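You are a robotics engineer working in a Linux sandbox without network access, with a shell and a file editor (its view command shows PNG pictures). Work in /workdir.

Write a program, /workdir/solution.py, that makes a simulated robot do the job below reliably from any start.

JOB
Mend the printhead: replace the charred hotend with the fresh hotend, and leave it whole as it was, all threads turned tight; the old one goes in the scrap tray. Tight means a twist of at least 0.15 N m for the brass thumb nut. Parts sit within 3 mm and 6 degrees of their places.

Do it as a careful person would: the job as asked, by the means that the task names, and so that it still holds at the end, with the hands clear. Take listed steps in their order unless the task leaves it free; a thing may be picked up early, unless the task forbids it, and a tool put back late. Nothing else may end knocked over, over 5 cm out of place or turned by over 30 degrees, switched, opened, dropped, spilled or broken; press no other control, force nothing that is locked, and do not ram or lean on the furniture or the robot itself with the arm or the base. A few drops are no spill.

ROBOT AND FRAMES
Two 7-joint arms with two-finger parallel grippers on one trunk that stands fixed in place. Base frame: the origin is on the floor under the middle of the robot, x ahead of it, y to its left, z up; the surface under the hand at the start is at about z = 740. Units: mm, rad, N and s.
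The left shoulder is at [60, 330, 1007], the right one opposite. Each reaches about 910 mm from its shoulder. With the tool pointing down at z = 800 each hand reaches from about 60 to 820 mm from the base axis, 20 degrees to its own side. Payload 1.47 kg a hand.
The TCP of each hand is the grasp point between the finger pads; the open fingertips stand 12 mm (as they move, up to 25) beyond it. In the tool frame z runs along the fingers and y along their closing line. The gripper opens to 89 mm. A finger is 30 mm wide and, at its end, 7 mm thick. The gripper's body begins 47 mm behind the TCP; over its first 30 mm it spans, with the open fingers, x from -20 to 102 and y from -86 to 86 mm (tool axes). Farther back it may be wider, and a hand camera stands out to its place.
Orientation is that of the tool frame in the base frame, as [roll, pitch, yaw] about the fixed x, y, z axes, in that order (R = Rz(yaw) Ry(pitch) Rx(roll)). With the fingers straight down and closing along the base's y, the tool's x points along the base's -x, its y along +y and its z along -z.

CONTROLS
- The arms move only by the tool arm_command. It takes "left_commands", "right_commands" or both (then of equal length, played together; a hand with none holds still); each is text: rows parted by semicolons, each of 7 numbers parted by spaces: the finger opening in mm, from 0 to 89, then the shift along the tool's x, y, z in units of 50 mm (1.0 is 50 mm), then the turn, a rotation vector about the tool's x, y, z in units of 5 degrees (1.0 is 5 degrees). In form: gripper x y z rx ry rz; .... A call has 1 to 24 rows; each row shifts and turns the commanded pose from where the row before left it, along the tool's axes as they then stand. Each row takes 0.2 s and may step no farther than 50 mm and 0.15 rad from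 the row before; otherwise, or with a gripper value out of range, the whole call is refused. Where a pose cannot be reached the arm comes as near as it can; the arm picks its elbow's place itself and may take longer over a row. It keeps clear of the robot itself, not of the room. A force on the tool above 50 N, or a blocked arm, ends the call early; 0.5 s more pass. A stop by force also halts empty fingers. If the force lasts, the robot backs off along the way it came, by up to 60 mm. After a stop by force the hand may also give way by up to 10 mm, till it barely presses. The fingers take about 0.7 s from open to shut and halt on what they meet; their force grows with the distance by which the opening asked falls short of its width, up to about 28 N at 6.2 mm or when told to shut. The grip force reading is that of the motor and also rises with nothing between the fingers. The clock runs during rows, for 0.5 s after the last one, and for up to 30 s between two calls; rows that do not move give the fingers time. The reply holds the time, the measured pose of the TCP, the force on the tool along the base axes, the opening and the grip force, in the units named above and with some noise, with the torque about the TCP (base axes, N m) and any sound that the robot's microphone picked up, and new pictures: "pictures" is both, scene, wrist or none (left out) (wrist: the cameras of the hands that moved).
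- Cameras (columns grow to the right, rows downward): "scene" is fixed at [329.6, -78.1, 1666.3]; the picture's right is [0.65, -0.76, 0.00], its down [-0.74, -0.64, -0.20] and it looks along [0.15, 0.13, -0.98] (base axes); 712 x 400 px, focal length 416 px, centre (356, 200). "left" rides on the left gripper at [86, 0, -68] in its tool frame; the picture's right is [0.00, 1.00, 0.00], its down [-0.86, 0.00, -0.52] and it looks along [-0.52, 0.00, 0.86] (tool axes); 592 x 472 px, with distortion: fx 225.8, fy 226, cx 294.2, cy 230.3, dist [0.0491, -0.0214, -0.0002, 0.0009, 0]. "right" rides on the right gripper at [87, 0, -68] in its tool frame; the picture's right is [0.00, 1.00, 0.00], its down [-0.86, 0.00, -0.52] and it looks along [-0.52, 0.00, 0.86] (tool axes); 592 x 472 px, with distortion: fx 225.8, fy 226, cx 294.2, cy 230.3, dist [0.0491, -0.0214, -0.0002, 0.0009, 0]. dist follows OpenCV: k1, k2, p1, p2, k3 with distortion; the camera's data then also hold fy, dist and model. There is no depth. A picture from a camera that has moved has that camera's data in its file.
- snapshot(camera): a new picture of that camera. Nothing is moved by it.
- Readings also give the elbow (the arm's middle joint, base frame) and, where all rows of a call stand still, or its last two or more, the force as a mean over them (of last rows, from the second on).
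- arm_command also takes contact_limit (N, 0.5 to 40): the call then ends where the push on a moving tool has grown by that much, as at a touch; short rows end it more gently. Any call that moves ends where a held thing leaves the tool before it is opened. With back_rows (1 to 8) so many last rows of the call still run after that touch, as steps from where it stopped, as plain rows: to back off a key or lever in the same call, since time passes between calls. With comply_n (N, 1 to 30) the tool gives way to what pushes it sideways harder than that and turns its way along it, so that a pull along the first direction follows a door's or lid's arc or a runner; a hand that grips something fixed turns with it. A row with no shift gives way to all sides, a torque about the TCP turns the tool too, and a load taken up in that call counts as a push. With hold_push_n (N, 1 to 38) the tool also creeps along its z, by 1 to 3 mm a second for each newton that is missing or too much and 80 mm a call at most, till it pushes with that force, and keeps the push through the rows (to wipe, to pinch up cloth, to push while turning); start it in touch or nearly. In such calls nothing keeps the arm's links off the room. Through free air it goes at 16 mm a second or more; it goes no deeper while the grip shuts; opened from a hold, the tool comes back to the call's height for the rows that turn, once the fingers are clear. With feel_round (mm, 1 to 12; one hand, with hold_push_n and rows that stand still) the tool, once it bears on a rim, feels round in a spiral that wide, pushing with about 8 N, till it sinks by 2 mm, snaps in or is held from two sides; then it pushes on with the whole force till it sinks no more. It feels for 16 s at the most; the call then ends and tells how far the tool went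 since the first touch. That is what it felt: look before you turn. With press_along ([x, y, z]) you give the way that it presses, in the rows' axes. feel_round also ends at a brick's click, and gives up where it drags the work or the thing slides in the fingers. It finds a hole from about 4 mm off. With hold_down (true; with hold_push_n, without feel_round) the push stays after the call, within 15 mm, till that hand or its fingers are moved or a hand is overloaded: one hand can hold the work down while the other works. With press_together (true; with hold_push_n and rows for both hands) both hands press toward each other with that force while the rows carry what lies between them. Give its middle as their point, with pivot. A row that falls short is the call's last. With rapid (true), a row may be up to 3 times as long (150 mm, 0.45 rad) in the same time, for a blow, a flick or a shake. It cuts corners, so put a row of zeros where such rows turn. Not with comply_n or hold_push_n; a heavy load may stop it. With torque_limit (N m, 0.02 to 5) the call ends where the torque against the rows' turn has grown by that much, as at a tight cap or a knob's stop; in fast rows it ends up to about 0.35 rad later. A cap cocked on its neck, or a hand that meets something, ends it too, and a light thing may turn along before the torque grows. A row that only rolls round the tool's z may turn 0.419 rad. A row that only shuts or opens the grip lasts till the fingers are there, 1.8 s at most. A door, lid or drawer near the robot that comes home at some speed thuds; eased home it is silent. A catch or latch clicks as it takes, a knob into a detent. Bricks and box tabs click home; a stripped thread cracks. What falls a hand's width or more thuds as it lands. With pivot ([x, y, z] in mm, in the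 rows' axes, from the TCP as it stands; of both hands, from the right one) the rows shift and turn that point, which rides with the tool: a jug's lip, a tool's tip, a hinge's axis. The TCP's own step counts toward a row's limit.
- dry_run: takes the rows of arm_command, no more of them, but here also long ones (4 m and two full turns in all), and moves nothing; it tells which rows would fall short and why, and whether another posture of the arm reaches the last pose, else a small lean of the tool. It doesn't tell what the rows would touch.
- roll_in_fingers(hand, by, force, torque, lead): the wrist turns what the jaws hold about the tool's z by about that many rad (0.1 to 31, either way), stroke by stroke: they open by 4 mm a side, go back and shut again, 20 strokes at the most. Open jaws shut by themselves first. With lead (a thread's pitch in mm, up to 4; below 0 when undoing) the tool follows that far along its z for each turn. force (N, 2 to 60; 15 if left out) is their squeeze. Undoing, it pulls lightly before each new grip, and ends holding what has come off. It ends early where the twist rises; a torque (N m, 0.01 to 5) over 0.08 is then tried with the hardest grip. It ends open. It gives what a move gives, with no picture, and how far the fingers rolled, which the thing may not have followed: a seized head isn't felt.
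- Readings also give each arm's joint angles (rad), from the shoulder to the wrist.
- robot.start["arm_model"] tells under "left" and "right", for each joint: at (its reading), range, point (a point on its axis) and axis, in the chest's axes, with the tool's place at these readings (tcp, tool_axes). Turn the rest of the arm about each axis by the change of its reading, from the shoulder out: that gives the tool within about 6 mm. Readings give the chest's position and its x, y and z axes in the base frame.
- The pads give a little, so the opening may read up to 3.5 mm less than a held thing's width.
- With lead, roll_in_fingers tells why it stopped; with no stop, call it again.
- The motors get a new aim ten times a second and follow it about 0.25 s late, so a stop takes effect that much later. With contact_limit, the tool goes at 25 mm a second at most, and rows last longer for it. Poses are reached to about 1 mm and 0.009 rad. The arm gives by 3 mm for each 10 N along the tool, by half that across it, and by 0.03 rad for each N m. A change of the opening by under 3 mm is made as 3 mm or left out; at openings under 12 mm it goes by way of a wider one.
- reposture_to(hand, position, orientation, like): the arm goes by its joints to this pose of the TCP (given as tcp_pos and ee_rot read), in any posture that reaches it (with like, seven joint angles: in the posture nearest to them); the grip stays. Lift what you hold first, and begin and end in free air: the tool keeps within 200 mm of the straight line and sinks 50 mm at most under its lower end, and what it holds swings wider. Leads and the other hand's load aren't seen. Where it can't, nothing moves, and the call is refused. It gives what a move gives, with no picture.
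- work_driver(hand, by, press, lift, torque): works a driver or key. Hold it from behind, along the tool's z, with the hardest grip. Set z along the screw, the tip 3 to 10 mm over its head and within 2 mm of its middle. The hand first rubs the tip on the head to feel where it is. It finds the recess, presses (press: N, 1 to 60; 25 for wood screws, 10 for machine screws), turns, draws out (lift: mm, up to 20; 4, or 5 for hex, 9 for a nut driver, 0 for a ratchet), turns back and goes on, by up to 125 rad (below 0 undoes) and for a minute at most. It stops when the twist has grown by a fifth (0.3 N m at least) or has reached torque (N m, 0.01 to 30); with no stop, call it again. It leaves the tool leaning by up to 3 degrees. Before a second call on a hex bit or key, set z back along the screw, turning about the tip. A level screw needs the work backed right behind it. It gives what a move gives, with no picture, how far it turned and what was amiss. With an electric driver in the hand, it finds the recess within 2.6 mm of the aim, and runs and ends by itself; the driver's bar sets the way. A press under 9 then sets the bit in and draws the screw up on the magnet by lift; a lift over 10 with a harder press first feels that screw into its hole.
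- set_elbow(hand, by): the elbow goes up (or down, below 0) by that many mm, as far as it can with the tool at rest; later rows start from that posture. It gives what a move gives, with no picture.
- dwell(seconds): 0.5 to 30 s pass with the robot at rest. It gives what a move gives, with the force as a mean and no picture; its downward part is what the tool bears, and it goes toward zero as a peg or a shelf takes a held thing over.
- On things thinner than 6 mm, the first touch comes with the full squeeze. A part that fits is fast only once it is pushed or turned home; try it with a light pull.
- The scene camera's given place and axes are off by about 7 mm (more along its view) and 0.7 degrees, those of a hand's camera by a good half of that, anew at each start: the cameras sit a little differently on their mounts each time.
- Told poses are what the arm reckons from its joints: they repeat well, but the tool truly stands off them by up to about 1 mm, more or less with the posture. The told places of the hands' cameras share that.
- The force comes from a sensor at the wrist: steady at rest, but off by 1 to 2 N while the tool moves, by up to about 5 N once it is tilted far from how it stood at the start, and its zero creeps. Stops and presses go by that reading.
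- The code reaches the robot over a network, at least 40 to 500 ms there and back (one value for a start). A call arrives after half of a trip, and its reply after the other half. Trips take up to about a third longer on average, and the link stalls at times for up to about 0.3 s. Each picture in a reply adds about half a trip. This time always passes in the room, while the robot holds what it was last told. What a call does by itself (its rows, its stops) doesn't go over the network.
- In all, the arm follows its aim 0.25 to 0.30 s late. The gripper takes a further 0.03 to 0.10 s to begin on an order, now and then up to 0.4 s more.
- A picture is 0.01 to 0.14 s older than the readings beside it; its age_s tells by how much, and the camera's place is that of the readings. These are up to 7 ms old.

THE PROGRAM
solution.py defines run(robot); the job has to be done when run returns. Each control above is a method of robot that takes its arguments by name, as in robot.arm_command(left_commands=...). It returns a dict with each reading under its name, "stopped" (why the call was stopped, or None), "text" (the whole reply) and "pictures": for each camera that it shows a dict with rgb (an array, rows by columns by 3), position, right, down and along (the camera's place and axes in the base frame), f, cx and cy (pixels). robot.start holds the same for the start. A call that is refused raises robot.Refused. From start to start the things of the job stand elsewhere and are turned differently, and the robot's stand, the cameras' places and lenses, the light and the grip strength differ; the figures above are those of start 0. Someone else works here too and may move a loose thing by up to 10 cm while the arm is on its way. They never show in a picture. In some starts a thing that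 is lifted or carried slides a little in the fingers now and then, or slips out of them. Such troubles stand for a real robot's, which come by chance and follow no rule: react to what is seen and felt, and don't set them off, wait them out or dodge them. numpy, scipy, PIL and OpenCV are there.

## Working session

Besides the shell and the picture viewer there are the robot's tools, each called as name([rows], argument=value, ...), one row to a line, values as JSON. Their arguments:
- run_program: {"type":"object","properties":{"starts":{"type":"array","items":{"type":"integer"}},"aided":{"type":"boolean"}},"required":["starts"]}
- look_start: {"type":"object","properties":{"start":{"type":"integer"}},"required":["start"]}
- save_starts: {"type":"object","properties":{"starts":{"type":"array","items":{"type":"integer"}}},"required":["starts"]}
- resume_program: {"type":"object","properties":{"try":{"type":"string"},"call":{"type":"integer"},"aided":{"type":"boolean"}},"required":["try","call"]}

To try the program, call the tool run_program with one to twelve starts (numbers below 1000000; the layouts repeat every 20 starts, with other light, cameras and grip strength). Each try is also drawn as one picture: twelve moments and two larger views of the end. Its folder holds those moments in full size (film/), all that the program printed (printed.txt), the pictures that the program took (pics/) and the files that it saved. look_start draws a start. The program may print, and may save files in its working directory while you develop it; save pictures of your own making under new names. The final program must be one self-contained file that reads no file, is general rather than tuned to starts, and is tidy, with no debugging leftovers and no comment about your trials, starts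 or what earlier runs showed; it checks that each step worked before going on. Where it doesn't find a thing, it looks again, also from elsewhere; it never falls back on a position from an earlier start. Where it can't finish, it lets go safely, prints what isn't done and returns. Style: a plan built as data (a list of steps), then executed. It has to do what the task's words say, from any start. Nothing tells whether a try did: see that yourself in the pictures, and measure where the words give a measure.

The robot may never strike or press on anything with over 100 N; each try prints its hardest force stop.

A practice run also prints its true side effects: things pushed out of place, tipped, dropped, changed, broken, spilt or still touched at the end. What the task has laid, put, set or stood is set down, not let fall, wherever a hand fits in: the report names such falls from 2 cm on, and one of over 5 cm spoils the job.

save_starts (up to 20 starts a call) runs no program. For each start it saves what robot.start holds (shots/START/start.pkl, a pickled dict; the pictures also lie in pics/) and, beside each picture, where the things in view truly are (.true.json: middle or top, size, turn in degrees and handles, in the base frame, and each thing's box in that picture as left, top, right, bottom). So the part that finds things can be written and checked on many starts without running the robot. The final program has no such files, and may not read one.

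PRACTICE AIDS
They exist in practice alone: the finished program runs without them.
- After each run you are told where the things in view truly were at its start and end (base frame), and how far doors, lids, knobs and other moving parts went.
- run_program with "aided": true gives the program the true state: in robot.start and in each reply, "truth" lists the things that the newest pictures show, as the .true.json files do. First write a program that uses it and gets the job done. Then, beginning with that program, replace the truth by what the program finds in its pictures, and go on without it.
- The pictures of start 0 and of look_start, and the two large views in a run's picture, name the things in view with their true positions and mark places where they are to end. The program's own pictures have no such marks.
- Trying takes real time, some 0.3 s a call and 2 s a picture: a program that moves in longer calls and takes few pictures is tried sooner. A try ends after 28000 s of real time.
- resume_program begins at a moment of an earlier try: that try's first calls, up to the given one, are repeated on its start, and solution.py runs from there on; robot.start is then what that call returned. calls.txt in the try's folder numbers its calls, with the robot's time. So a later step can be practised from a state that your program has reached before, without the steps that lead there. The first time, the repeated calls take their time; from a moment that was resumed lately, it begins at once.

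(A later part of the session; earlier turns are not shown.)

```bash
cd /workdir/dev; cat parts/p0_model.py parts/p1_view.py parts/p2_find.py parts/p2b_find.py
```

```text
# ---------------------------------------------------------------------------
# Shapes (mm).  Carriage frame: origin on the board under the clamp's middle,
# x from the nozzle toward the motor, z up.  Part frames: origin in the part's
# middle, x along its main axis (of a hotend: from the nozzle to the collet).
# ---------------------------------------------------------------------------

BOARD_HEIGHT = 749.0                 # first guess; felt by touch before any part is gripped
BOARD_HALF, BOARD_THICKNESS = np.array([140.0, 390.0]), 9.0
FRAME_HALF = np.array([74.0, 56.0])
STUD_Y, STUD_TOP = 27.0, 54.0
SEAT_X, SEAT_Z = -24.0, 27.0         # middle of the seated hotend; the clamp's underside is at the same height
CLAMP_LENGTH, CLAMP_WIDTH, CLAMP_HEIGHT, CLAMP_HOLE = 69.0, 15.0, 14.0, 3.0
NUT_WIDTH, NUT_HEIGHT, NUT_HOLE = 25.0, 14.0, 2.7
BOSS_RADIUS, BOSS_HEIGHT = 6.5, 4.0  # under the nut's knurled disc
NUT_SEAT = SEAT_Z + CLAMP_HEIGHT
NUT_TOP = NUT_SEAT + NUT_HEIGHT
PITCH, THREAD_LENGTH = 1.0, 6.0
HOTEND_LENGTH, SINK_RADIUS, HEATER_RADIUS = 70.0, 11.0, 8.0
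FINS = -10.4 + 3.1 * np.arange(9)
TRAY_SIZE, TRAY_WALL, TRAY_FLOOR, TRAY_RIM = np.array([130.0, 110.0]), 3.0, 4.0, 25.0

MOTOR_SCREWS = np.array([[x, y, 37.1] for x in (27.5, 58.5) for y in (-15.5, 15.5)])
WHEEL_BOLTS = np.array([[-52.2, y, 21.7] for y in (-35.0, 35.0)])
NUT_TOPS = np.array([[0.0, y, NUT_TOP] for y in (-STUD_Y, STUD_Y)])

FIXTURES = [                         # middle x, middle y, half length, half width, top
    (0.0, 0.0, *BOARD_HALF, 0.0),
    (0.0, 0.0, *FRAME_HALF, 11.0),
    (42.5, 0.0, 21.5, 21.5, 38.0),   # motor
    (14.0, 0.0, 7.0, 3.0, 30.0),     # feed tube
    (0.0, 0.0, 7.5, 34.5, 21.0),     # hotend block, in its notch
    (-28.0, 0.0, 3.0, 16.0, 16.0),   # hotend rest, in its notch
    *[(x, sign * y, *rest) for sign in (-1, 1) for x, y, *rest in (
        (0.0, 23.0, 7.5, 11.5, SEAT_Z), (-28.0, 13.5, 3.0, 2.5, 25.0), (0.0, STUD_Y, 2.5, 2.5, STUD_TOP),
        (-52.2, 35.0, 9.0, 9.0, 17.0), (-52.2, 35.0, 4.5, 4.5, 22.0))],
]


Edge = namedtuple("Edge", "inside outside channel weight normal", defaults=[None])
LIGHT, BLUE, RED = np.ones(3) / 3, np.array([-1.0, 0.0, 1.0]), np.array([1.0, 0.0, 0.0])


class Shape:
    """A solid's surface as points with outward area vectors, and the edges that pictures show of it.

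    An edge is eight pairs of points that straddle it, and the colour channel that falls across it (None: any
    change).  The edges of a `turned` shape are given for a camera on its +z side.
    """

    def __init__(self, inside, half, edges=(), turned=False):
        self.edges, self.turned = edges, turned
        grid = np.stack(np.meshgrid(*[np.arange(-h - 1.75, h + 2.0, 0.5) for h in half], indexing="ij"), -1)
        solid = ndimage.gaussian_filter(inside(*np.moveaxis(grid, -1, 0)).astype(float), 0.7)
        areas = -0.25 * np.stack(np.gradient(solid), -1).reshape(-1, 3)
        sizes = np.linalg.norm(areas, axis=1)
        grid, areas, sizes = grid.reshape(-1, 3)[sizes > 1e-3], areas[sizes > 1e-3], sizes[sizes > 1e-3]
        facing = np.argmax(np.c_[areas, -areas], axis=1)
        cells = np.unique(np.c_[np.round(grid / 3.5), facing], axis=0, return_inverse=True)[1].ravel()
        total = np.bincount(cells, sizes)
        self.points = np.stack([np.bincount(cells, sizes * column) / total for column in grid.T], -1)[total > 1.0]
        self.areas = np.stack([np.bincount(cells, column) for column in areas.T], -1)[total > 1.0]


def arc(x, radius, first=-55.0, last=55.0):
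    """Points round the x axis, by their angle from +z."""
    angles = np.radians(np.linspace(first, last, 8))
    return np.stack([np.full(8, x), radius * np.sin(angles), radius * np.cos(angles)], -1)


def line(first, last, y, z=0.0):
    """Points along x."""
    return np.stack([np.linspace(first, last, 8), np.full(8, y), np.full(8, z)], -1)


def nut_shape():
    top, shoulder = NUT_HEIGHT / 2, BOSS_HEIGHT - NUT_HEIGHT / 2

    def inside(x, y, z):
        return (np.abs(x) < top) & (np.hypot(y, z) < np.where(x > shoulder, NUT_WIDTH / 2, BOSS_RADIUS))

    up, down = np.array([1.0, 0.0, 0.0]), np.array([-1.0, 0.0, 0.0])
    edges = []
    for sign, rim in ((-1, shoulder), (1, top)):
        edges += [Edge(line(shoulder + 1, top - 1, sign * 11.4), line(shoulder + 1, top - 1, sign * 13.4), -BLUE, 0.7),
                  Edge(line(0.5 - top, shoulder - 1, sign * 5.6), line(0.5 - top, shoulder - 1, sign * 7.4), None, 0.7),
                  Edge(arc(rim - 1, 12.2, -70.0, 70.0), arc(rim + 1, 12.2, -70.0, 70.0), None, 1.2)]
    for half in ((-78.75, 78.75), (101.25, 258.75)):
        edges += [Edge(arc(top, 4.0, *half), arc(top, 1.9, *half), RED, 1.0, up),
                  Edge(arc(top, 10.8, *half), arc(top, 13.3, *half), None, 1.5, up),
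                  Edge(arc(top, 4.0, *half), arc(top, 9.5, *half), None, -1.5, up),
                  Edge(arc(-top, 4.6, *half), arc(-top, 1.9, *half), RED, 0.7, down),
                  Edge(arc(shoulder, 11.2, *half), arc(shoulder, 13.5, *half), None, 1.1, down),
                  Edge(arc(shoulder, 10.0, *half), arc(shoulder, 11.2, *half), None, -1.5, down)]
    edges += [Edge(arc(top, 5.5), arc(top, 7.5), None, -1.5, up),
              Edge(arc(-top, 5.3), arc(shoulder - 1.5, BOSS_RADIUS), None, 2.0, down)]
    return Shape(inside, (7, 13, 13), edges, turned=True)


def clamp_shape():
    def inside(x, y, z):
        eyes = np.hypot(np.abs(x) - STUD_Y, y) < CLAMP_WIDTH / 2
        bar = (np.abs(x) < 21.0) & (np.abs(y) < 6.5) & ((np.abs(x) > 12.0) | (z > -0.5))
        return (eyes | bar) & (np.abs(z) < CLAMP_HEIGHT / 2)

    edges = []
    for sign in (-1, 1):
        z, normal = sign * CLAMP_HEIGHT / 2, np.array([0.0, 0.0, sign])
        for end in (-1, 1):
            hole, lip = (arc(z, radius, 0.0, 315.0)[:, ::-1] + [end * STUD_Y, 0, 0] for radius in (2.1, 4.0))
            rim, beyond = (arc(z, radius, -100.0, 100.0)[:, ::-1] * [end, 1, 1] + [end * STUD_Y, 0, 0] for radius in (6.7, 8.3))
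            edges += [Edge(lip, hole, RED, 2.0, normal), Edge(rim, beyond, None, 1.0, normal)]
        edges.append(Edge(line(-18, 18, sign * 5.7, 7.0), line(-18, 18, sign * 7.3, 7.0), None, 1.0, np.array([0.0, 0.0, 1.0])))
        edges.append(Edge(line(-10, 10, sign * 6.5, 0.5), line(-10, 10, sign * 6.5, -1.5), RED, 1.5, np.array([0.0, sign, 0.0])))
    return Shape(inside, (35, 8, 7), edges)


def hotend_shape(fresh):
    def inside(x, y, z):
        ends, radii = [-35, -28.5, -14, -11, 17, 27, 31, 35], [0, 3, HEATER_RADIUS, 2.5, SINK_RADIUS, 6, 8, 4.3, 0]
        return np.hypot(y, z) < np.take(radii, np.searchsorted(ends, x))

    edges = [Edge(arc(x, SINK_RADIUS), arc(x + shift, SINK_RADIUS), LIGHT, 0.5) for x in FINS[:-1] for shift in (-1.55, 1.55)]
    edges += [Edge(arc(28.6, 8.0, -40, 40), arc(31.6, 4.3, -40, 40), LIGHT, 2.0), Edge(arc(30.2, 8.0), arc(33.2, 4.3), LIGHT, 2.0)]
    outline = [(-26, -16, HEATER_RADIUS, BLUE if fresh else None, 2.0), (-10.4, 14.4, SINK_RADIUS, None, 2.5),
               (21.8, 26.2, 6.0, None, 1.0), (27.6, 30.4, 8.0, None, 1.0), (32, 34.5, 4.3, None, 0.7)]
    edges += [Edge(line(first, last, sign * (radius - 0.6)), line(first, last, sign * (radius + 0.6)), channel, weight)
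              for first, last, radius, channel, weight in outline for sign in (-1, 1)]
    if fresh:
        edges += [Edge(arc(-25.0, 8.0), arc(-29.0, 8.0), BLUE, 2.0),
                  Edge(arc(-15.2, 8.0, -30, 30), arc(-10.4, SINK_RADIUS, -30, 30), BLUE, 3.0)]
    return Shape(inside, (35, 11, 11), edges, turned=True)


BLOCK = np.mgrid[-7.5:8:3, -34.5:35:3, 12:28:3].reshape(3, -1).T   # the orange block that bears the studs
# ---------------------------------------------------------------------------
# Camera geometry
# ---------------------------------------------------------------------------

def turn_z(angle):
    return Rot.from_euler("z", angle).as_matrix()


def wrap(angle, period=2 * np.pi):
    return (angle + period / 2) % period - period / 2


def at_height(point, z):
    return np.array([point[0], point[1], z], float)


class Frame:
    """An origin with three axes, which are given as a matrix or as a turn about the vertical."""

    def __init__(self, origin, turn=0.0):
        self.origin = np.array(origin, float)
        self.axes = turn_z(turn) if np.isscalar(turn) else np.array(turn, float)
        self.yaw = float(np.arctan2(self.axes[1, 0], self.axes[0, 0]))

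    def place(self, local):
        return np.asarray(local, float) @ self.axes.T + self.origin

    def local(self, point):
        return (np.asarray(point, float) - self.origin) @ self.axes

    def outer(self, frame):
        """A frame that is given within this one, in the base frame."""
        return Frame(self.place(frame.origin), self.axes @ frame.axes)

    def inner(self, frame):
        """A frame that is given in the base frame, within this one."""
        return Frame(self.local(frame.origin), self.axes.T @ frame.axes)


class View:
    """One picture with its camera; `mount` corrects the camera's told place (shift, rotation vector)."""

    def __init__(self, picture, mount=None):
        self.picture = picture
        self.rgb = np.asarray(picture["rgb"], np.float32)[..., :3]
        self.focal = np.array([picture["f"], picture.get("fy", picture["f"])], float)
        self.centre = np.array([picture["cx"], picture["cy"]], float)
        self.dist = np.array(picture.get("dist", np.zeros(5)), float)
        self.set_mount(np.zeros(6) if mount is None else mount)

    def set_mount(self, mount):
        told = np.array([self.picture[k] for k in ("right", "down", "along")], float).T
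        self.position = np.array(self.picture["position"], float) + told @ mount[:3]
        self.axes = told @ Rot.from_rotvec(mount[3:]).as_matrix()

    def project(self, points):
        q = (np.asarray(points, float) - self.position) @ self.axes
        depth = np.maximum(q[..., 2], 1e-3)
        x, y = q[..., 0] / depth, q[..., 1] / depth
        k1, k2, p1, p2, k3 = self.dist
        r2 = np.minimum(x * x + y * y, 3.0)
        gain = 1 + k1 * r2 + k2 * r2 ** 2 + k3 * r2 ** 3
        u = x * gain + 2 * p1 * x * y + p2 * (r2 + 2 * x * x)
        v = y * gain + p1 * (r2 + 2 * y * y) + 2 * p2 * x * y
        return np.stack([u, v], -1) * self.focal + self.centre

    def shows(self, points, margin=3):
        uv = self.project(points)
        size = np.array(self.rgb.shape[1::-1])
        return np.all((uv > margin) & (uv < size - 1 - margin), axis=-1)

    def on_level(self, point, z):
        """Where the line of sight through `point` meets the height z."""
        ray = np.asarray(point, float) - self.position
        return self.position + ray * (z - self.position[2]) / ray[2]

    def sample(self, points, image=None):
        uv = self.project(points).astype(np.float32)
        grid = uv if uv.ndim == 3 else uv[None]
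        values = cv2.remap(self.rgb if image is None else image, grid[..., 0], grid[..., 1], cv2.INTER_CUBIC)
        return values if uv.ndim == 3 else values[0]


class Patch:
    """A level piece of a view as if seen from straight above; rows run along x, columns along y."""

    def __init__(self, view, middle, half, cell, yaw=0.0):
        self.frame, self.cell = Frame(middle, yaw), cell
        self.half = np.round(np.broadcast_to(half, 2) / cell).astype(int)
        x, y = np.meshgrid(*[np.arange(-n, n + 1) * cell for n in self.half], indexing="ij")
        self.points = self.frame.place(np.stack([x, y, 0 * x], -1))
        self.rgb = np.clip(view.sample(self.points), 0, 255)
        self.seen = view.shows(self.points)

    def point(self, row, column):
        x, y = (np.array([row, column]) - self.half) * self.cell
        return self.frame.place([x, y, 0.0])

    def index(self, points):
        return self.frame.local(points)[..., :2] / self.cell + self.half


def peak(score):
    """Sub-cell place and value of a map's highest point."""
    index = np.unravel_index(np.argmax(score), score.shape)
    place = np.array(index, float)
    for axis in (0, 1):
        if 0 < index[axis] < score.shape[axis] - 1:
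            step = np.eye(2, dtype=int)[axis]
            low, mid, high = (score[tuple(index + k * step)] for k in (-1, 0, 1))
            place[axis] += 0.5 * (low - high) / min(low - 2 * mid + high, -1e-9)
    return place, float(score[index])


def spot_scores(image, cell, radius, rim):
    """How well each cell looks like the middle of a dark disc on a brighter ground (-1 to 1)."""
    n = int(round((radius + rim) / cell))
    r = np.hypot(*np.mgrid[-n:n + 1, -n:n + 1]) * cell
    inside = (r <= radius + rim).astype(np.float32)
    model = np.clip((r - radius) / max(0.7, cell) + 0.5, 0, 1).astype(np.float32)
    model = (model - (model * inside).sum() / inside.sum()) * inside
    image = (image - image.mean()).astype(np.float32)
    total, squares = cv2.filter2D(image, -1, inside), cv2.filter2D(image * image, -1, inside)
    spread = np.maximum(squares - total * total / inside.sum(), 0) + 16.0 * inside.sum()
    return cv2.filter2D(image, -1, model) / np.sqrt(spread * (model * model).sum())


def find_spot(view, guess, radius, rim, search, channel):
    """The best dark disc within `search` of a guess, on its level: (place, score)."""
    patch = Patch(view, guess, search + radius + rim, 0.2)
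    score = spot_scores(channel(patch.rgb), patch.cell, radius, rim)
    whole = ndimage.minimum_filter(patch.seen, int(2 * radius / patch.cell))
    score[(np.linalg.norm(patch.points - guess, axis=-1) > search) | ~whole] = -1
    index, value = peak(score)
    return patch.point(*index), value


def grey(rgb):
    return rgb.mean(-1)


def warmth(rgb):
    return rgb[..., 0] - rgb[..., 2]


def hsv(rgb):
    h, s, v = cv2.split(cv2.cvtColor(np.ascontiguousarray(rgb / 255.0, np.float32), cv2.COLOR_RGB2HSV))
    return h, s, v


def redness(rgb):
    return rgb[..., 0]
# ---------------------------------------------------------------------------
# Finding things
# ---------------------------------------------------------------------------

BOARD_TINT = np.array([0.9, 1.0, 1.1])   # the board's colour in white light


def colour_mask(rgb, name, paleness=0.0):
    hue, sat, value = hsv(rgb)
    if name == "board":
        return (rgb[..., 2] > 1.02 * rgb[..., 0]) & (sat < 0.5) & (value > 0.16) & (value < 0.8)
    low, high, least_sat, least_value = {
        "brass": (32, 62, 0.5, 0.12), "orange": (8, 32, 0.55, 0.2), "blue": (200, 232, 0.52, 0.12),
        "burnt": (6, 34, 0.22, 0.1), "red": (338, 369, 0.55, 0.15)}[name]
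    return ((hue - low) % 360 < high - low) & (sat > least_sat * (1.0 - paleness)) & (value > least_value)


def blobs(patch, mask, least, most):
    """The connected parts of a mask with an area in range (mm^2): (middle, area, points), largest first."""
    count, labels, stats, middles = cv2.connectedComponentsWithStats((mask & patch.seen).astype(np.uint8))
    found = []
    for k in range(1, count):
        area = stats[k, cv2.CC_STAT_AREA] * patch.cell ** 2
        if least <= area <= most:
            found.append((patch.point(*middles[k][::-1]), area, patch.points[labels == k]))
    return sorted(found, key=lambda blob: -blob[1])


def board_share(view, middle, radius):
    """How much of a ring round `middle` shows the board."""
    points = ring(middle, radius, 72)
    return float(np.mean(colour_mask(view.sample(points)[None], "board")[0] & view.shows(points)))


def guess_carriages(view, board):
    """Rough places of the carriage: orange and brass things that have the board all round them."""
    patch = Patch(view, [560.0, 0.0, board + NUT_SEAT], (330, 520), 2.0)
    mask = colour_mask(patch.rgb, "orange") | colour_mask(patch.rgb, "brass")
    mask = ndimage.binary_closing(ndimage.binary_opening(mask), iterations=2)
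    rated = [(board_share(view, view.on_level(middle, board), 100.0), at_height(middle, board))
             for middle, _, _ in blobs(patch, mask, 350, 5000)]
    return [place for share, place in sorted(rated, key=lambda item: -item[0]) if share > 0.4]


def search_carriage(view, guess, reach=35.0):
    """The carriage's frame within `reach` of a guess, by its pattern of screws and bolts; or None."""
    n, best = int(reach / 0.5), (0.72, None)
    for rise in (0.0, -6.0, 6.0, -12.0, 12.0):
        layers = []
        for marks, radius, rim, sign in ((MOTOR_SCREWS, 2.2, 1.6, 1), (WHEEL_BOLTS, 4.0, 2.5, -1)):
            patch = Patch(view, guess + [0, 0, marks[0, 2] + rise], reach + 75, 0.5)
            score = spot_scores(sign * grey(patch.rgb), patch.cell, radius, rim) * patch.seen
            layers.append((marks, ndimage.uniform_filter(ndimage.maximum_filter(score, 5), 3)))
        for yaw in np.radians(np.arange(-180, 180, 3.0)):
            total = 0.0
            for marks, score in layers:
                for row, column in np.round((marks @ turn_z(yaw).T)[:, :2] / 0.5).astype(int) + patch.half:
                    total = total + score[row - n:row + n + 1, column - n:column + n + 1] / 6
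            index, value = peak(total)
            if value > best[0]:
                best = (value, Frame(view.on_level(guess + np.r_[(index - n) * 0.5, rise], guess[2]), yaw))
    return best[1]


def carriage_marks(view, frame, search, with_nuts):
    """Landmarks seen near where `frame` has them: (place on the carriage, pixel, weight)."""
    kinds = [(MOTOR_SCREWS, 2.2, 1.3, grey, 1.0), (WHEEL_BOLTS, 4.0, 2.0, lambda rgb: -grey(rgb), 0.35)]
    if with_nuts:
        kinds.append((NUT_TOPS, NUT_HOLE, 2.5, warmth, 0.7))
    marks = []
    for places, radius, rim, channel, weight in kinds:
        for local in places:
            point, score = find_spot(view, frame.place(local), radius, rim, search, channel)
            if score > 0.7:
                marks.append((local, view.project(point), weight))
    return marks


def fit_carriage(views, frame, mount, calibrate=False, with_nuts=False):
    """Refine the carriage's frame, and with `calibrate` the camera's mount too: (frame, mount) or None."""
    height = frame.origin[2]
    state = np.r_[frame.origin[:2], frame.yaw, mount, np.zeros(3 * len(views))]
    spread = np.r_[[50.0, 50.0, 1.0], [4.0] * 3, [0.007] * 3, [0.3] * (3 * len(views))]
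    free = slice(None) if calibrate else slice(3)
    prior = np.r_[state[:3], np.zeros(len(state) - 3)]

    def residuals(values):
        state[free] = values
        current = Frame([state[0], state[1], height], state[2])
        errors = [(0.2 * (state - prior) / spread)[free]]
        for view, marks, slack in zip(views, sightings, state[9:].reshape(-1, 3)):
            view.set_mount(state[3:9])
            errors += [(view.project(current.place(local) + slack) - pixel) * weight for local, pixel, weight in marks]
        return np.concatenate(errors)

    for search in (6.0 if calibrate else 4.0, 2.5, 1.5):
        sightings = []
        for view in views:
            view.set_mount(state[3:9])
            guide = search_carriage(view, frame.origin) if calibrate and not state[3:9].any() else None
            sightings.append(carriage_marks(view, guide or frame, search, with_nuts))
        if sum(len(marks) >= 4 for marks in sightings) < (3 if calibrate else 1):
            return None
        fit = least_squares(residuals, state[free].copy(), loss="soft_l1", f_scale=0.4, x_scale=spread[free])
        errors = residuals(fit.x)[len(fit.x):]
        frame = Frame([state[0], state[1], height], state[2])
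    return (frame, state[3:9].copy()) if np.percentile(np.abs(errors), 75) < 0.9 else None


def ring(middle, radius, count=36):
    angles = np.linspace(0, 2 * np.pi, count, endpoint=False)
    return middle + radius * np.stack([np.cos(angles), np.sin(angles), 0 * angles], -1)


def find_tray(view, carriage):
    """The scrap tray's frame on the board with x along its length, or None."""
    patch = Patch(view, carriage.place([0.0, 0.0, TRAY_RIM]), (260, 520), 1.0)
    mask = ndimage.binary_fill_holes(ndimage.binary_closing(colour_mask(patch.rgb, "red"), iterations=4))
    mask = cv2.morphologyEx(mask.astype(np.uint8), cv2.MORPH_OPEN, cv2.getStructuringElement(cv2.MORPH_ELLIPSE, (81, 81))) > 0
    for _, _, points in blobs(patch, mask, 6000, 24000):
        middle, sides, angle = cv2.minAreaRect(points[:, :2].astype(np.float32))
        if np.all(np.abs(np.sort(sides) - np.sort(TRAY_SIZE) - 8.0) < 18.0):
            return Frame([*middle, carriage.origin[2]], np.radians(angle + (90.0 if sides[1] > sides[0] else 0.0)))
    return None


def bare_board(patch):
    """Which cells of a patch at the board's height show nothing but the smooth, even board."""
    board = colour_mask(patch.rgb, "board") & patch.seen
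    if board.sum() < 100:
        return board
    usual = np.median(patch.rgb[board], axis=0)
    light = grey(patch.rgb) / usual.mean()
    tint = np.linalg.norm(patch.rgb / np.maximum(light, 0.01)[..., None] - usual, axis=-1) / usual.mean()
    rough = ndimage.morphological_gradient(ndimage.gaussian_filter(light, 0.6), 3) > 0.2
    covered = ndimage.binary_closing(rough | (light < 0.45) | (light > 1.7) | (tint > 0.25), np.ones((5, 5)))
    labels, _ = ndimage.label(patch.seen & ~covered)
    return (labels > 0) & (np.bincount(labels.ravel())[labels] * patch.cell ** 2 > 2500)


def free_spot(view, wish, size, yaw, allowed):
    """The allowed place nearest to `wish` where a rectangle of that size and yaw lies on bare board, or None."""
    patch = Patch(view, wish, 110.0 + np.array(size) / 2, 1.5, yaw)
    fits = ndimage.minimum_filter(bare_board(patch), [int(side / patch.cell) | 1 for side in size], mode="constant")
    places = patch.points[fits]
    return next(filter(allowed, places[np.argsort(np.linalg.norm(places - wish, axis=-1))]), None)
```

```bash
cd /workdir/dev; cat parts/p2c_fit.py parts/p3_hand.py
```

```text
def in_white_light(view, carriage):
    """The picture with its colour cast taken out, as the board shows that."""
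    spots = carriage.place(np.mgrid[-120:121:6, -360:361:6, :1].reshape(3, -1).T)
    colours = view.sample(spots)
    colours = colours[view.shows(spots) & colour_mask(colours[None], "board")[0] & (grey(colours) > 0.6 * np.median(grey(colours)))]
    tint = np.median(colours / grey(colours)[:, None], axis=0) if len(colours) > 50 else BOARD_TINT
    return view.rgb * (BOARD_TINT / tint).astype(np.float32)


def evidence(view, carriage, look, twins):
    """For each pixel: 1 where it has that look, -1 where it has not, 0 on glare and on `twins` that look alike."""
    rgb = in_white_light(view, carriage)
    if look == "fins":
        light, window = grey(rgb), np.ones((5, 5), np.uint8)
        bright, dark = (cv2.morphologyEx(light, kind, window) for kind in (cv2.MORPH_CLOSE, cv2.MORPH_OPEN))
        ripple = cv2.morphologyEx((bright - dark) / (bright + 40.0), cv2.MORPH_OPEN, window)
        image = np.clip(4.0 * ripple / np.clip(np.percentile(ripple, 99.8), 0.16, 0.33) - 1.6, -1, 1)
    else:
        mask = colour_mask(rgb, look)
        if look == "brass":          # a shiny face that mirrors the board is paler
            mask = ndimage.maximum_filter(mask, 15) & colour_mask(rgb, look, paleness=0.6)
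        image = np.where(mask, 1.0, np.where(view.rgb.max(-1) > 190, 0.0, -1.0))
    known = np.zeros(image.shape, np.uint8)
    for point in twins[view.shows(twins)] if len(twins) else []:
        size = 2.8 * view.focal[0] / ((point - view.position) @ view.axes[:, 2])
        cv2.circle(known, np.round(view.project(point)).astype(int).tolist(), int(size + 1), 1, -1)
    return cv2.GaussianBlur(np.where(known, np.minimum(image, 0.0), image).astype(np.float32), (0, 0), 0.8)


def densest_place(views, images, middle):
    """The middle of the largest lump round `middle` that has the look in most views, or None."""
    grid = middle + np.moveaxis(np.mgrid[-50:51:2, -50:51:2, -12:65:2], 0, -1)
    votes = sum(view.sample(grid.reshape(len(grid), -1, 3), image) for view, image in zip(views, images))
    labels, count = ndimage.label(votes.reshape(grid.shape[:3]) > max(0.7 * votes.max(), 0.25 * len(views)))
    return grid[labels == 1 + np.argmax(np.bincount(labels.ravel())[1:])].mean(0) if count else None


def agreement(views, images, points, areas, origins, turns):
    """For each pose of a surface: the mean evidence within its outlines, times their share of the usual size."""
    points, areas = points @ turns.transpose(0, 2, 1) + origins[:, None], areas @ turns.transpose(0, 2, 1)
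    total = 0.0
    for view, image in zip(views, images):
        sight = view.position - origins
        facing = np.maximum(areas @ (sight / np.linalg.norm(sight, axis=1, keepdims=True))[..., None], 0.0)[..., 0]
        total = total + (facing * view.sample(points, image)).sum(1)
    return 4.0 * total / len(views) / np.linalg.norm(areas[0], axis=1).sum()


def sharpness(views, shape, origins, turns):
    """For each pose of a shape: how well the pictures show its edges there."""
    pairs = np.array([edge[:2] for edge in shape.edges])
    total = 0.0
    for view in views:
        sight = np.einsum("nji,nj->ni", turns, view.position - origins)
        sight /= np.linalg.norm(sight, axis=1, keepdims=True)
        rolls = Rot.from_euler("x", -np.arctan2(sight[:, 1:2], sight[:, 2:3]) * shape.turned).as_matrix()
        colours = view.sample(pairs.reshape(-1, 3) @ (turns @ rolls).transpose(0, 2, 1) + origins[:, None])
        colours = colours.reshape(len(origins), *pairs.shape)
        steps = (colours[:, :, 0] - colours[:, :, 1]) / (colours.mean((2, 4))[..., None] + 30.0)
        for edge, step in zip(shape.edges, steps.transpose(1, 0, 2, 3)):
            contrast = np.abs(step).mean(-1) if edge.channel is None else step @ edge.channel
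            shown = 1.0 if edge.normal is None else np.clip(3.0 * (sight @ edge.normal), 0.0, 1.0)
            total = total + edge.weight * shown * np.tanh(2 * contrast).mean(-1)
    return total / len(views) / sum(max(edge.weight, 0.0) * (1.0 if edge.normal is None else 0.5) for edge in shape.edges)


def best_pose(rate, origins, turns, shape, first_step):
    """Improve the best of some poses by ever smaller random steps: (frame, rating)."""
    random = np.random.default_rng(0)
    arms = np.sqrt(np.sum(shape.points.var(0)) - shape.points.var(0))
    best = np.argsort(-rate(origins, turns))[:16]
    for size in np.geomspace(first_step, 0.12, 22):
        steps = size * random.normal(size=(len(best), 24, 6)) * (random.random((len(best), 24, 6)) < 0.5)
        steps[:, 0] = 0.0
        origins = (origins[best, None] + steps[..., :3] @ turns[best].transpose(0, 2, 1)).reshape(-1, 3)
        turns = np.repeat(turns[best], 24, 0) @ Rot.from_rotvec((steps[..., 3:] / arms).reshape(-1, 3)).as_matrix()
        ratings = rate(origins, turns)
        best = 24 * np.arange(len(best)) + ratings.reshape(-1, 24).argmax(1)
    winner = best[np.argmax(ratings[best])]
    return Frame(origins[winner], turns[winner]), float(ratings[winner])


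def fit_shape(views, carriage, shape, looks, twins, middle):
    """A shape's pose round `middle`, by the looks of its stretches and by its edges: (frame, rating)."""
    stretches = []
    for look, first, last in looks:
        chosen = (shape.points[:, 0] > first) & (shape.points[:, 0] < last)
        images = [evidence(view, carriage, look, twins[look]) for view in views]
        stretches.append((images, shape.points[chosen], shape.areas[chosen]))

    def by_looks(origins, turns):
        return np.mean([agreement(views, *stretch, origins, turns) for stretch in stretches], axis=0)

    def by_all(origins, turns):
        return by_looks(origins, turns) + 2.0 * sharpness(views, shape, origins, turns)

    seed, anchor = densest_place(views, stretches[0][0], middle), stretches[0][1].mean(0)
    if seed is None:
        return None, 0.0
    turns = Rot.random(1500, random_state=0).as_matrix()
    rough, _ = best_pose(by_looks, seed - turns @ anchor, turns, shape, 4.0)
    random = np.random.default_rng(0)
    near = rough.axes @ Rot.from_rotvec(random.normal(size=(1500, 3)) * [0, 0.15, 0.15]).as_matrix()
    turns = np.r_[turns, near @ Rot.from_euler("x", random.uniform(-np.pi, np.pi, (1500, 1))).as_matrix()]
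    pose, _ = best_pose(by_all, rough.place(anchor) - turns @ anchor + random.normal(size=(3000, 3)), turns, shape, 2.0)
    turns = pose.axes @ Rot.from_euler("zx", np.pi / 2 * np.mgrid[0:4:2, :4].reshape(2, -1).T).as_matrix()
    pose, rating = best_pose(by_all, np.tile(pose.origin, (16, 1)), np.tile(turns, (2, 1, 1)), shape, 2.0)
    note("fit", np.round([agreement(views, *stretch, pose.origin[None], pose.axes[None])[0] for stretch in stretches] + [sharpness(views, shape, pose.origin[None], pose.axes[None])[0], rating], 2))  #DEV
    missing = any(agreement(views, *stretch, pose.origin[None], pose.axes[None])[0] < -0.25 for stretch in stretches)
    return pose, 0.0 if missing else rating
# ---------------------------------------------------------------------------
# Moving a hand
# ---------------------------------------------------------------------------

UP = np.array([0.0, 0.0, 1.0])
OPEN = 89.0
WRIST_LIMIT = 2.85                   # how far the last joint is used, either way
FAST_ROLL = 0.415                    # per row
ARM_REACH = 712.0                    # level distance of the wrist from the shoulder
HAND_LENGTH = 200.0
ELBOW_UP = [0.0, -0.5, 0.0, 2.3, 0.0, 1.3]   # from this posture the arm stretches out with no joint at its end


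class Trouble(Exception):
    """Something went otherwise than the step needs."""


class OutOfReach(Trouble):
    """The arm stopped short of a pose."""


def tool_axes(yaw, lean=0.0):
    """Fingers down and the camera looking along the level direction `yaw`; a lean lifts the camera's side."""
    return turn_z(yaw) @ np.diag([-1.0, 1.0, -1.0]) @ Rot.from_euler("y", lean).as_matrix()


def finger_reach(opening):
    """How far the fingertips stand beyond the TCP."""
    return float(np.interp(opening, [0, 15, 25, 40, 60, 89], [23.5, 24.6, 24.6, 23.5, 20.5, 12.0]))


class Hand:
    """One arm with its gripper and camera.  Every move starts from the measured pose."""

    def __init__(self, robot, side, parts):
        self.robot, self.side, self.parts = robot, side, parts
        self.sign = 1.0 if side == "left" else -1.0
        self.shoulder = np.array([60.0, self.sign * 330.0])
        self.partner = None          # the other hand
        self.jaws = OPEN             # opening asked
        self.load = None             # the part in the fingers
        self.hold = None             # its pose in the tool frame
        self.mount = np.zeros(6)     # correction of the camera's told place
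        self.carriage = None         # the carriage's frame as this hand sees it
        self.tray = None             # the scrap tray's frame within that of the carriage
        self.yaw, self.wrist = 0.0, robot.start[f"{side}_joint angles"][6]
        self.read(robot.start)
        self.camera = self.tool.local(robot.start["pictures"][side]["position"])

    def read(self, reply):
        def reading(name):
            return np.array(reply[f"{self.side}_{name}"], float)

        self.position, self.opening = reading("tcp_pos"), float(reading("opening"))
        self.tool = Frame(self.position, Rot.from_euler("xyz", reading("ee_rot")).as_matrix())
        self.twist = reading("ft_torque")[2]
        wrist = reading("joint angles")[6]
        expected = self.yaw + self.sign * (wrist - self.wrist)
        self.yaw, self.wrist = expected + wrap(self.tool.yaw + np.pi - expected), wrist

    def held_pose(self):
        return self.tool.outer(self.hold)

    def check_load(self):
        if self.load and self.opening < 6.0:
            part, self.load = self.load, None
            part.leave(self.held_pose(), known=False)
            raise Trouble(f"the {part.name} slipped out of the fingers")

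    def look(self):
        """A picture at rest, its place reckoned from the tool's, so that seeing and moving agree."""
        reply = self.robot.arm_command(**{f"{self.side}_commands": self.row()}, pictures="wrist")
        self.read(reply)
        self.check_load()
        return View(dict(reply["pictures"][self.side], position=self.tool.place(self.camera)), self.mount)

    def reaches(self, point):
        return np.linalg.norm(point[:2] - self.shoulder) < ARM_REACH

    def within_reach(self, point):
        """The place nearest to `point` that the hand reaches with ease."""
        way = point[:2] - self.shoulder
        return at_height(self.shoulder + way * min(1.0, (ARM_REACH - 12.0) / np.linalg.norm(way)), point[2])

    def yaw_range(self):
        """The least and the greatest yaw that the wrist allows about here."""
        middle = self.yaw - self.sign * self.wrist
        return middle - WRIST_LIMIT, middle + WRIST_LIMIT

    def facing(self, yaw, period=2 * np.pi):
        """The yaw like `yaw`, give or take whole periods, that suits the wrist best."""
        low, high = self.yaw_range()
        middle = (low + high) / 2
        return float(np.clip(middle + wrap(yaw - middle, period), low, high))

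    def row(self, shift=(0.0, 0.0, 0.0), turn=(0.0, 0.0, 0.0)):
        return " ".join(f"{value:.5f}" for value in (self.jaws, *np.divide(shift, 50.0), *np.degrees(turn) / 5.0))

    def roll_rows(self, yaw_change, step=FAST_ROLL):
        count = int(np.ceil(abs(yaw_change) / step))
        return [self.row(turn=(0.0, 0.0, -yaw_change / count)) for _ in range(count)]

    def shift_rows(self, shift, step):
        count = max(1, int(np.ceil(np.linalg.norm(shift) / step)))
        return [self.row(shift @ self.tool.axes / count)] * count

    def play(self, rows, **guards):
        """Play rows; True if one of the guards ended them."""
        for first in range(0, len(rows), 24):
            reply = self.robot.arm_command(**{f"{self.side}_commands": "; ".join(rows[first:first + 24])}, **guards)
            self.read(reply)
            stopped = reply["stopped"] or ""
            self.check_load()
            if "out of reach" in reply["text"]:
                raise OutOfReach(f"a pose is out of the {self.side} arm's reach")
            if stopped and (not guards or "passed its limit" in stopped):
                raise Trouble(f"the {self.side} hand was stopped: {stopped}")
            if stopped:
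                return True
        return False

    def move(self, target, yaw=None, lean=0.0, step=40.0):
        """Turn upright to `yaw`, then go straight to `target`."""
        yaw = self.yaw if yaw is None else yaw
        if abs(yaw - self.yaw) > 0.25 and self.tool.axes[2, 2] > -0.99:
            self.move(self.within_reach(self.position))
        rows, axes = [], self.tool.axes
        if abs(yaw - self.yaw) > 0.25:
            rows, axes = self.roll_rows(yaw - self.yaw), axes @ turn_z(self.yaw - yaw)
        shift = np.asarray(target, float) - self.position
        turn = Rot.from_matrix(axes.T @ tool_axes(yaw, lean)).as_rotvec()
        count = int(np.ceil(max(np.linalg.norm(shift) / step, np.linalg.norm(turn) / 0.14, 1.0)))
        for _ in range(count):
            rows.append(self.row(shift @ axes / count, turn / count))
            axes = axes @ Rot.from_rotvec(turn / count).as_matrix()
        self.play(rows)

    def line_up(self, target, yaw, lean=0.0):
        """Come onto `target` from just above.  Half of each miss is corrected: the rest is scatter."""
        self.move(target + 7.5 * UP, yaw, lean, step=25.0)
        for height in (5.0, 2.5, 0.0):
            self.move(at_height((target + self.position) / 2, target[2] + height), (yaw + self.yaw) / 2, lean)

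    def rise(self, z, step=20.0, **guards):
        """Go straight up to the height z; True if one of the guards ended that."""
        return z > self.position[2] + 1.0 and self.play(self.shift_rows(UP * (z - self.position[2]), step), **guards)

    def feel_down(self, z, step=2.0):
        """Go straight down to the height z; True if something is touched on the way."""
        return self.play(self.shift_rows(UP * (z - self.position[2]), step), contact_limit=3.0)

    def raise_elbow(self):
        """Take the posture with the elbow up, at the same pose; where that is refused, the arm stays as it is."""
        angles, like = Rot.from_matrix(self.tool.axes).as_euler("xyz").tolist(), [*ELBOW_UP, float(self.wrist)]
        with suppress(self.robot.Refused):
            self.read(self.robot.reposture_to(hand=self.side, position=self.position.tolist(), orientation=angles, like=like))

    def set_jaws(self, opening):
        self.jaws = opening
        self.play([self.row()])
```

```bash
cd /workdir/dev; cat parts/p4_parts.py
```

```text
# ---------------------------------------------------------------------------
# The parts
# ---------------------------------------------------------------------------

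# `middle` lies between the pads and `depth` over the fingertips.  Only a `usual` grip serves to fit the part.
Grip = namedtuple("Grip", "middle yaw width depth cost usual lean", defaults=[False, 0.0])
JAW_ROOM = 11.0                      # the jaws open by so much more than the part's width
FINGER_HALF = 15.0
GRIP_LEAN = np.radians(22.0)
LEVEL = 0.25                         # a tilt below this can't be told from none
AXIS_UP = Rot.from_euler("y", -np.pi / 2).as_matrix()


def leaning(grip, lean, cost):
    """The grip with a leaning hand, whose lower fingertip corners come no deeper."""
    return grip._replace(lean=lean, depth=grip.depth - FINGER_HALF * np.tan(abs(lean)), cost=grip.cost + cost, usual=False)


class Part:
    """What is known of one part.  The subclasses tell how it looks, is gripped and goes into its seat."""

    def __init__(self, name, shape, seat, home, fitted=True):
        self.name, self.shape = name, shape
        self.seat = seat             # its pose in the carriage frame
        self.home = home             # about where it is laid on the board
        self.fitted = fitted
        self.pose = None             # its pose while it lies loose, if that is known
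        self.place = None            # where it was last seen or left
        self.heading = 0.0           # and which way it pointed there
        self.refused = []            # grips that have failed where it lies

    def whereabouts(self, carriage):
        return carriage.outer(self.seat) if self.fitted else self.pose

    def leave(self, pose, known=True):
        if self.place is None or np.linalg.norm(pose.origin - self.place) > 8.0:
            self.refused = []
        self.pose, self.place, self.heading, self.fitted = pose if known else None, pose.origin, pose.yaw, False

    def fit_to(self, views, carriage, twins, place):
        return fit_shape(views, carriage, self.shape, self.looks, twins, place)

    def seen_at(self, pose, carriage):
        self.leave(self.settled(pose, carriage.origin[2]) or pose)

    def settled(self, pose, board):
        """The exact pose, if the part seems to lie on the board the right way up; else None."""
        if abs(pose.origin[2] - board - self.rest_height) > 3.0 or self.tilt(pose) > LEVEL:
            return None
        return Frame(at_height(pose.origin, board + self.rest_height), self.levelled(pose))

    def levelled(self, pose):
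        return turn_z(pose.yaw)

    def tilt(self, pose):
        return np.arccos(np.clip(pose.axes[2] @ self.upward, -1.0, 1.0))

    def tipping_cost(self, pose, grip):
        """A part on its side should have its top toward the camera: that side comes up when the hand leans."""
        return 4.0 * (pose.axes @ self.upward @ turn_z(grip.yaw)[:, 0] > 0.5)

    def resting_yaw(self, hand):
        """The hand's yaw for laying the part down as it sits in its seat."""
        return hand.facing(hand.yaw + hand.carriage.yaw + self.seat.yaw - hand.held_pose().yaw)

    def grips_across(self, pose, stations):
        """Grips square to the main axis, from (place on the axis, width, depth, cost)."""
        return [Grip(pose.place([x, 0.0, 0.0]), pose.yaw + turn, width, depth - less, cost + 0.5 * less)
                for x, width, depth, cost in stations for turn in (0.0, np.pi) for less in (0.0, depth - 2.0)]

    def grips_along(self, pose, length, depth, cost):
        """Grips by the two ends, in the middle of the pads or, to spare a wall, at their edge and askew."""
        slope = abs(pose.axes[2, 0])
        ways = [(0.0, 0.0)] + [(sign * aside, skew) for sign in (-1, 1)
                               for aside, skew in ((9.0, 0.0), (12.0, 0.0), (7.0, -0.15), (7.0, 0.15))]
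        return [Grip(Frame(pose.origin, pose.yaw + skew).place([0.0, aside, 0.0]), pose.yaw + skew + turn, length,
                     depth + length / 2 * slope, cost + 0.3 * abs(aside) + 12.0 * abs(skew))
                for turn in (-np.pi / 2, np.pi / 2) for aside, skew in ways if slope < 0.12]


class Nut(Part):
    looks, least_rating = [("brass", -99.0, 99.0)], 0.8
    rest_height, footprint = NUT_HEIGHT / 2, (56.0, 42.0)
    standoff, entry, upward = THREAD_LENGTH, STUD_TOP - NUT_SEAT - THREAD_LENGTH + 1.0, np.array([1.0, 0.0, 0.0])

    def __init__(self, name, y):
        super().__init__(name, nut_shape(), Frame([0.0, y, NUT_SEAT + NUT_HEIGHT / 2], AXIS_UP), (0.0, 3.1 * y))
        self.top = np.array([0.0, y, NUT_TOP])
        self.backed = 0.0            # how far it stands off its seat along the thread

    def seen_at(self, pose, carriage):
        super().seen_at(pose, carriage)
        offset = carriage.local(pose.origin) - self.seat.origin
        if np.linalg.norm(offset[:2]) < 2.5 and -2.0 < offset[2] < THREAD_LENGTH + 2.0 and self.tilt(pose) < LEVEL:
            self.fitted, self.backed = True, offset[2]

    def levelled(self, pose):
        return AXIS_UP

    def resting_yaw(self, hand):
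        return hand.facing(hand.carriage.yaw + np.pi / 2, np.pi)

    def grips(self, pose):
        """Across the disc, or by its faces.  Upside down, it is taken with a lean that adds to that of tipping it."""
        tilt, disc = self.tilt(pose), pose.place([BOSS_HEIGHT / 2, 0.0, 0.0])
        slant = min(tilt, np.pi - tilt)
        ways = [(pose.yaw + turn, NUT_WIDTH, 4.0 * abs(turn)) for turn in (0.0, -0.2, 0.2)]
        if slant < LEVEL:
            ways = [(yaw, NUT_WIDTH, 0.0) for yaw in np.arange(12) * np.pi / 12]
        if slant > 1.2:
            ways.append((pose.yaw + np.pi / 2, NUT_HEIGHT, 2.5))
        depths = (6.5, 3.6, 1.5) if slant > 0.6 else (5.6, 2.0, -0.5) if tilt < 1.0 else (3.0, 0.5)
        grips = [Grip(disc + turn_z(yaw) @ [aside, 0.0, 0.0], yaw + turn, width, depth,
                      cost + 0.15 * abs(aside) + 0.4 * (depths[0] - depth), tilt < LEVEL and aside == 0 and depth == depths[0])
                 for yaw, width, cost in ways for turn in (0.0, np.pi) for aside in (0, -6, 6, -11, 11) for depth in depths]
        return grips + [leaning(Grip(disc + turn_z(yaw + turn) @ [3.0, 0.0, 0.0], yaw + turn, width, 4.5, cost), -GRIP_LEAN, -4.0)
                        for yaw, width, cost in ways for turn in (0.0, np.pi) if tilt > np.pi - LEVEL]

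    def in_hand(self, view, pose):
        hole, score = find_spot(view, pose.origin + NUT_HEIGHT / 2 * UP, NUT_HOLE, 3.0, 6.0, redness)
        return Frame(hole - NUT_HEIGHT / 2 * UP) if score > 0.5 else None

    def misalignment(self, held, seat):
        return 0.0


class Clamp(Part):
    looks, least_rating = [("orange", -99.0, 99.0)], 1.1
    rest_height, footprint = CLAMP_HEIGHT / 2, (38.0, 108.0)
    standoff, entry, upward = 0.0, STUD_TOP - SEAT_Z + 1.0, UP

    def __init__(self, name):
        super().__init__(name, clamp_shape(), Frame([0.0, 0.0, SEAT_Z + CLAMP_HEIGHT / 2], np.pi / 2), (-98.0, 85.0))
        self.top = np.array([0.0, 0.0, NUT_SEAT])

    def fit_to(self, views, carriage, twins, place):
        """On the block of its own colour it shows only if the block is not blanked out; that fit has to be better."""
        pose, rating = super().fit_to(views, carriage, dict(twins, orange=[]), place)
        return max((pose, rating - 0.5), super().fit_to(views, carriage, twins, place), key=lambda fit: fit[1])

    def seen_at(self, pose, carriage):
        """Its ends look alike: they are told apart by the way it last pointed, so that it goes back as it was."""
        turn = 0.0 if np.cos(pose.yaw - self.heading) > 0.0 else np.pi
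        super().seen_at(Frame(pose.origin, pose.axes @ turn_z(turn)), carriage)

    def grips(self, pose):
        stations = [(x, CLAMP_WIDTH, 4.5, 3.3 + 0.03 * abs(x)) for x in (0, -14, 14, -26, 26, -38, 38)]
        grips = self.grips_across(pose, stations) + self.grips_along(pose, CLAMP_LENGTH, 2.3, 1.3)
        if self.tilt(pose) < LEVEL:
            grips.append(Grip(pose.origin, pose.yaw + np.pi / 2, CLAMP_LENGTH, 2.3, 0.0, True))
        return grips

    def in_hand(self, view, pose):
        found = [find_spot(view, Frame(pose.origin, pose.yaw).place([x, 0.0, CLAMP_HEIGHT / 2]), CLAMP_HOLE, 2.0, 7.0, redness)
                 for x in (-STUD_Y, STUD_Y)]
        (first, _), (second, _) = found
        if min(score for _, score in found) < 0.6 or abs(np.linalg.norm(second - first) - 2 * STUD_Y) > 3.0:
            return None
        return Frame((first + second - CLAMP_HEIGHT * UP) / 2, np.arctan2(*(second - first)[1::-1]))

    def misalignment(self, held, seat):
        return wrap(seat.yaw - held.yaw, np.pi)


class Hotend(Part):
    least_rating = 0.7
    rest_height, footprint = SINK_RADIUS, (104.0, 56.0)
    standoff, entry, upward = 0.0, 7.0, np.zeros(3)

    def __init__(self, name, fresh):
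        super().__init__(name, hotend_shape(fresh), Frame([SEAT_X, 0.0, SEAT_Z]), (-70.0, -130.0 if fresh else 110.0), not fresh)
        fins = ("fins", -11.5, 17.5)
        self.looks = [("blue", -29.0, -13.5), fins] if fresh else [fins, ("burnt", -36.0, -21.0)]
        self.top = np.array([0.0, 0.0, SEAT_Z + SINK_RADIUS - 1.2])   # the fingertips straddle the round sink

    def tilt(self, pose):
        return np.arcsin(min(abs(pose.axes[2, 0]), 1.0))

    def grips(self, pose):
        sink, heater = 2 * SINK_RADIUS, 2 * HEATER_RADIUS
        stations = [(3, sink, 7.0, 2.0), (-10, sink, 7.0, 2.3), (16, sink, 7.0, 2.3), (-20, sink, 7.0, 2.8), (26, sink, 7.0, 2.8),
                    (-29, heater, 6.0, 2.5), (-37, heater, 6.0, 3.0), (38, heater, 6.0, 4.0)]
        return self.grips_across(pose, stations) + self.grips_along(pose, HOTEND_LENGTH, 5.0, 4.5) + [
            Grip(pose.place([x, 0.0, 0.0]), pose.yaw + np.pi, heater, 6.6, cost, True)
            for x, cost in ((-28.0, 0.0), (-33.0, 0.7)) if self.tilt(pose) < LEVEL]

    def in_hand(self, view, pose):
        """The best edges among shifts along and across the axis and turns, then among ever finer ones."""
        best, spans = np.zeros(3), np.array([4.5, 3.0, 0.1])
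        for count in (19, 5, 5, 5):
            trials = best + spans * (np.mgrid[:count, :count, :count].reshape(3, -1).T * 2 / (count - 1) - 1)
            origins = Frame(pose.origin, pose.yaw).place(trials * [1.0, 1.0, 0.0])
            ratings = sharpness([view], self.shape, origins, Rot.from_euler("z", pose.yaw + trials[:, 2:]).as_matrix())
            best, spans = trials[np.argmax(ratings)], spans * 2 / (count - 1)
        note("in hand", best, float(ratings.max()))  #DEV
        return Frame(origins[np.argmax(ratings)], pose.yaw + best[2]) if ratings.max() > 0.3 else None

    def misalignment(self, held, seat):
        return wrap(seat.yaw - held.yaw)


def others(hand, part):
    """The other parts whose poses are known, with these poses."""
    known = [(other, other.whereabouts(hand.carriage)) for other in hand.parts if other is not part]
    return [(other, pose) for other, pose in known if pose]


def twins_of(hand, part):
    """For each look, the points of everything else that has it."""
    twins = dict(dict.fromkeys(("brass", "blue", "fins"), np.zeros((0, 3))), orange=hand.carriage.place(BLOCK))
    for other, pose in others(hand, part):
        look = "fins" if isinstance(other, Hotend) else other.looks[0][0]
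        twins[look] = np.r_[twins[look], pose.place(other.shape.points)]
    return dict(twins, burnt=np.r_[twins["orange"], twins["brass"]])


class Relief:
    """The height of everything known on the bench but one part, widened by a margin."""

    HALF = np.array([300, 560])

    def __init__(self, hand, part, margin):
        self.carriage = hand.carriage
        x, y = np.meshgrid(*[np.arange(-half, half + 1) for half in self.HALF], indexing="ij")
        top = np.full(x.shape, -BOARD_THICKNESS)
        for middle_x, middle_y, length, width, height in FIXTURES:
            top[(np.abs(x - middle_x) <= length) & (np.abs(y - middle_y) <= width) & (top < height)] = height
        outside = (np.abs(hand.tray.local(np.stack([x, y, 0 * x], -1))[..., :2]) - TRAY_SIZE / 2).max(-1)
        top = np.select([outside < -TRAY_WALL, outside < 0.0], [TRAY_FLOOR, TRAY_RIM], top)
        loose = np.full(x.shape, -BOARD_THICKNESS)
        for other, pose in others(hand, part):
            points = pose.place(other.shape.points)
            np.maximum.at(loose, self.index(points), points[:, 2] - self.carriage.origin[2])
        self.top = ndimage.maximum_filter(np.maximum(top, ndimage.grey_closing(loose, 5)), 2 * margin + 1)

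    def index(self, points):
        cells = np.clip(np.round(self.carriage.local(points)[..., :2]) + self.HALF, 0, 2 * self.HALF)
        return tuple(np.moveaxis(cells.astype(int), -1, 0))

    def gaps(self, points):
        """How far each point stands over what is under it."""
        return points[..., 2] - self.top[self.index(points)] - self.carriage.origin[2]
```

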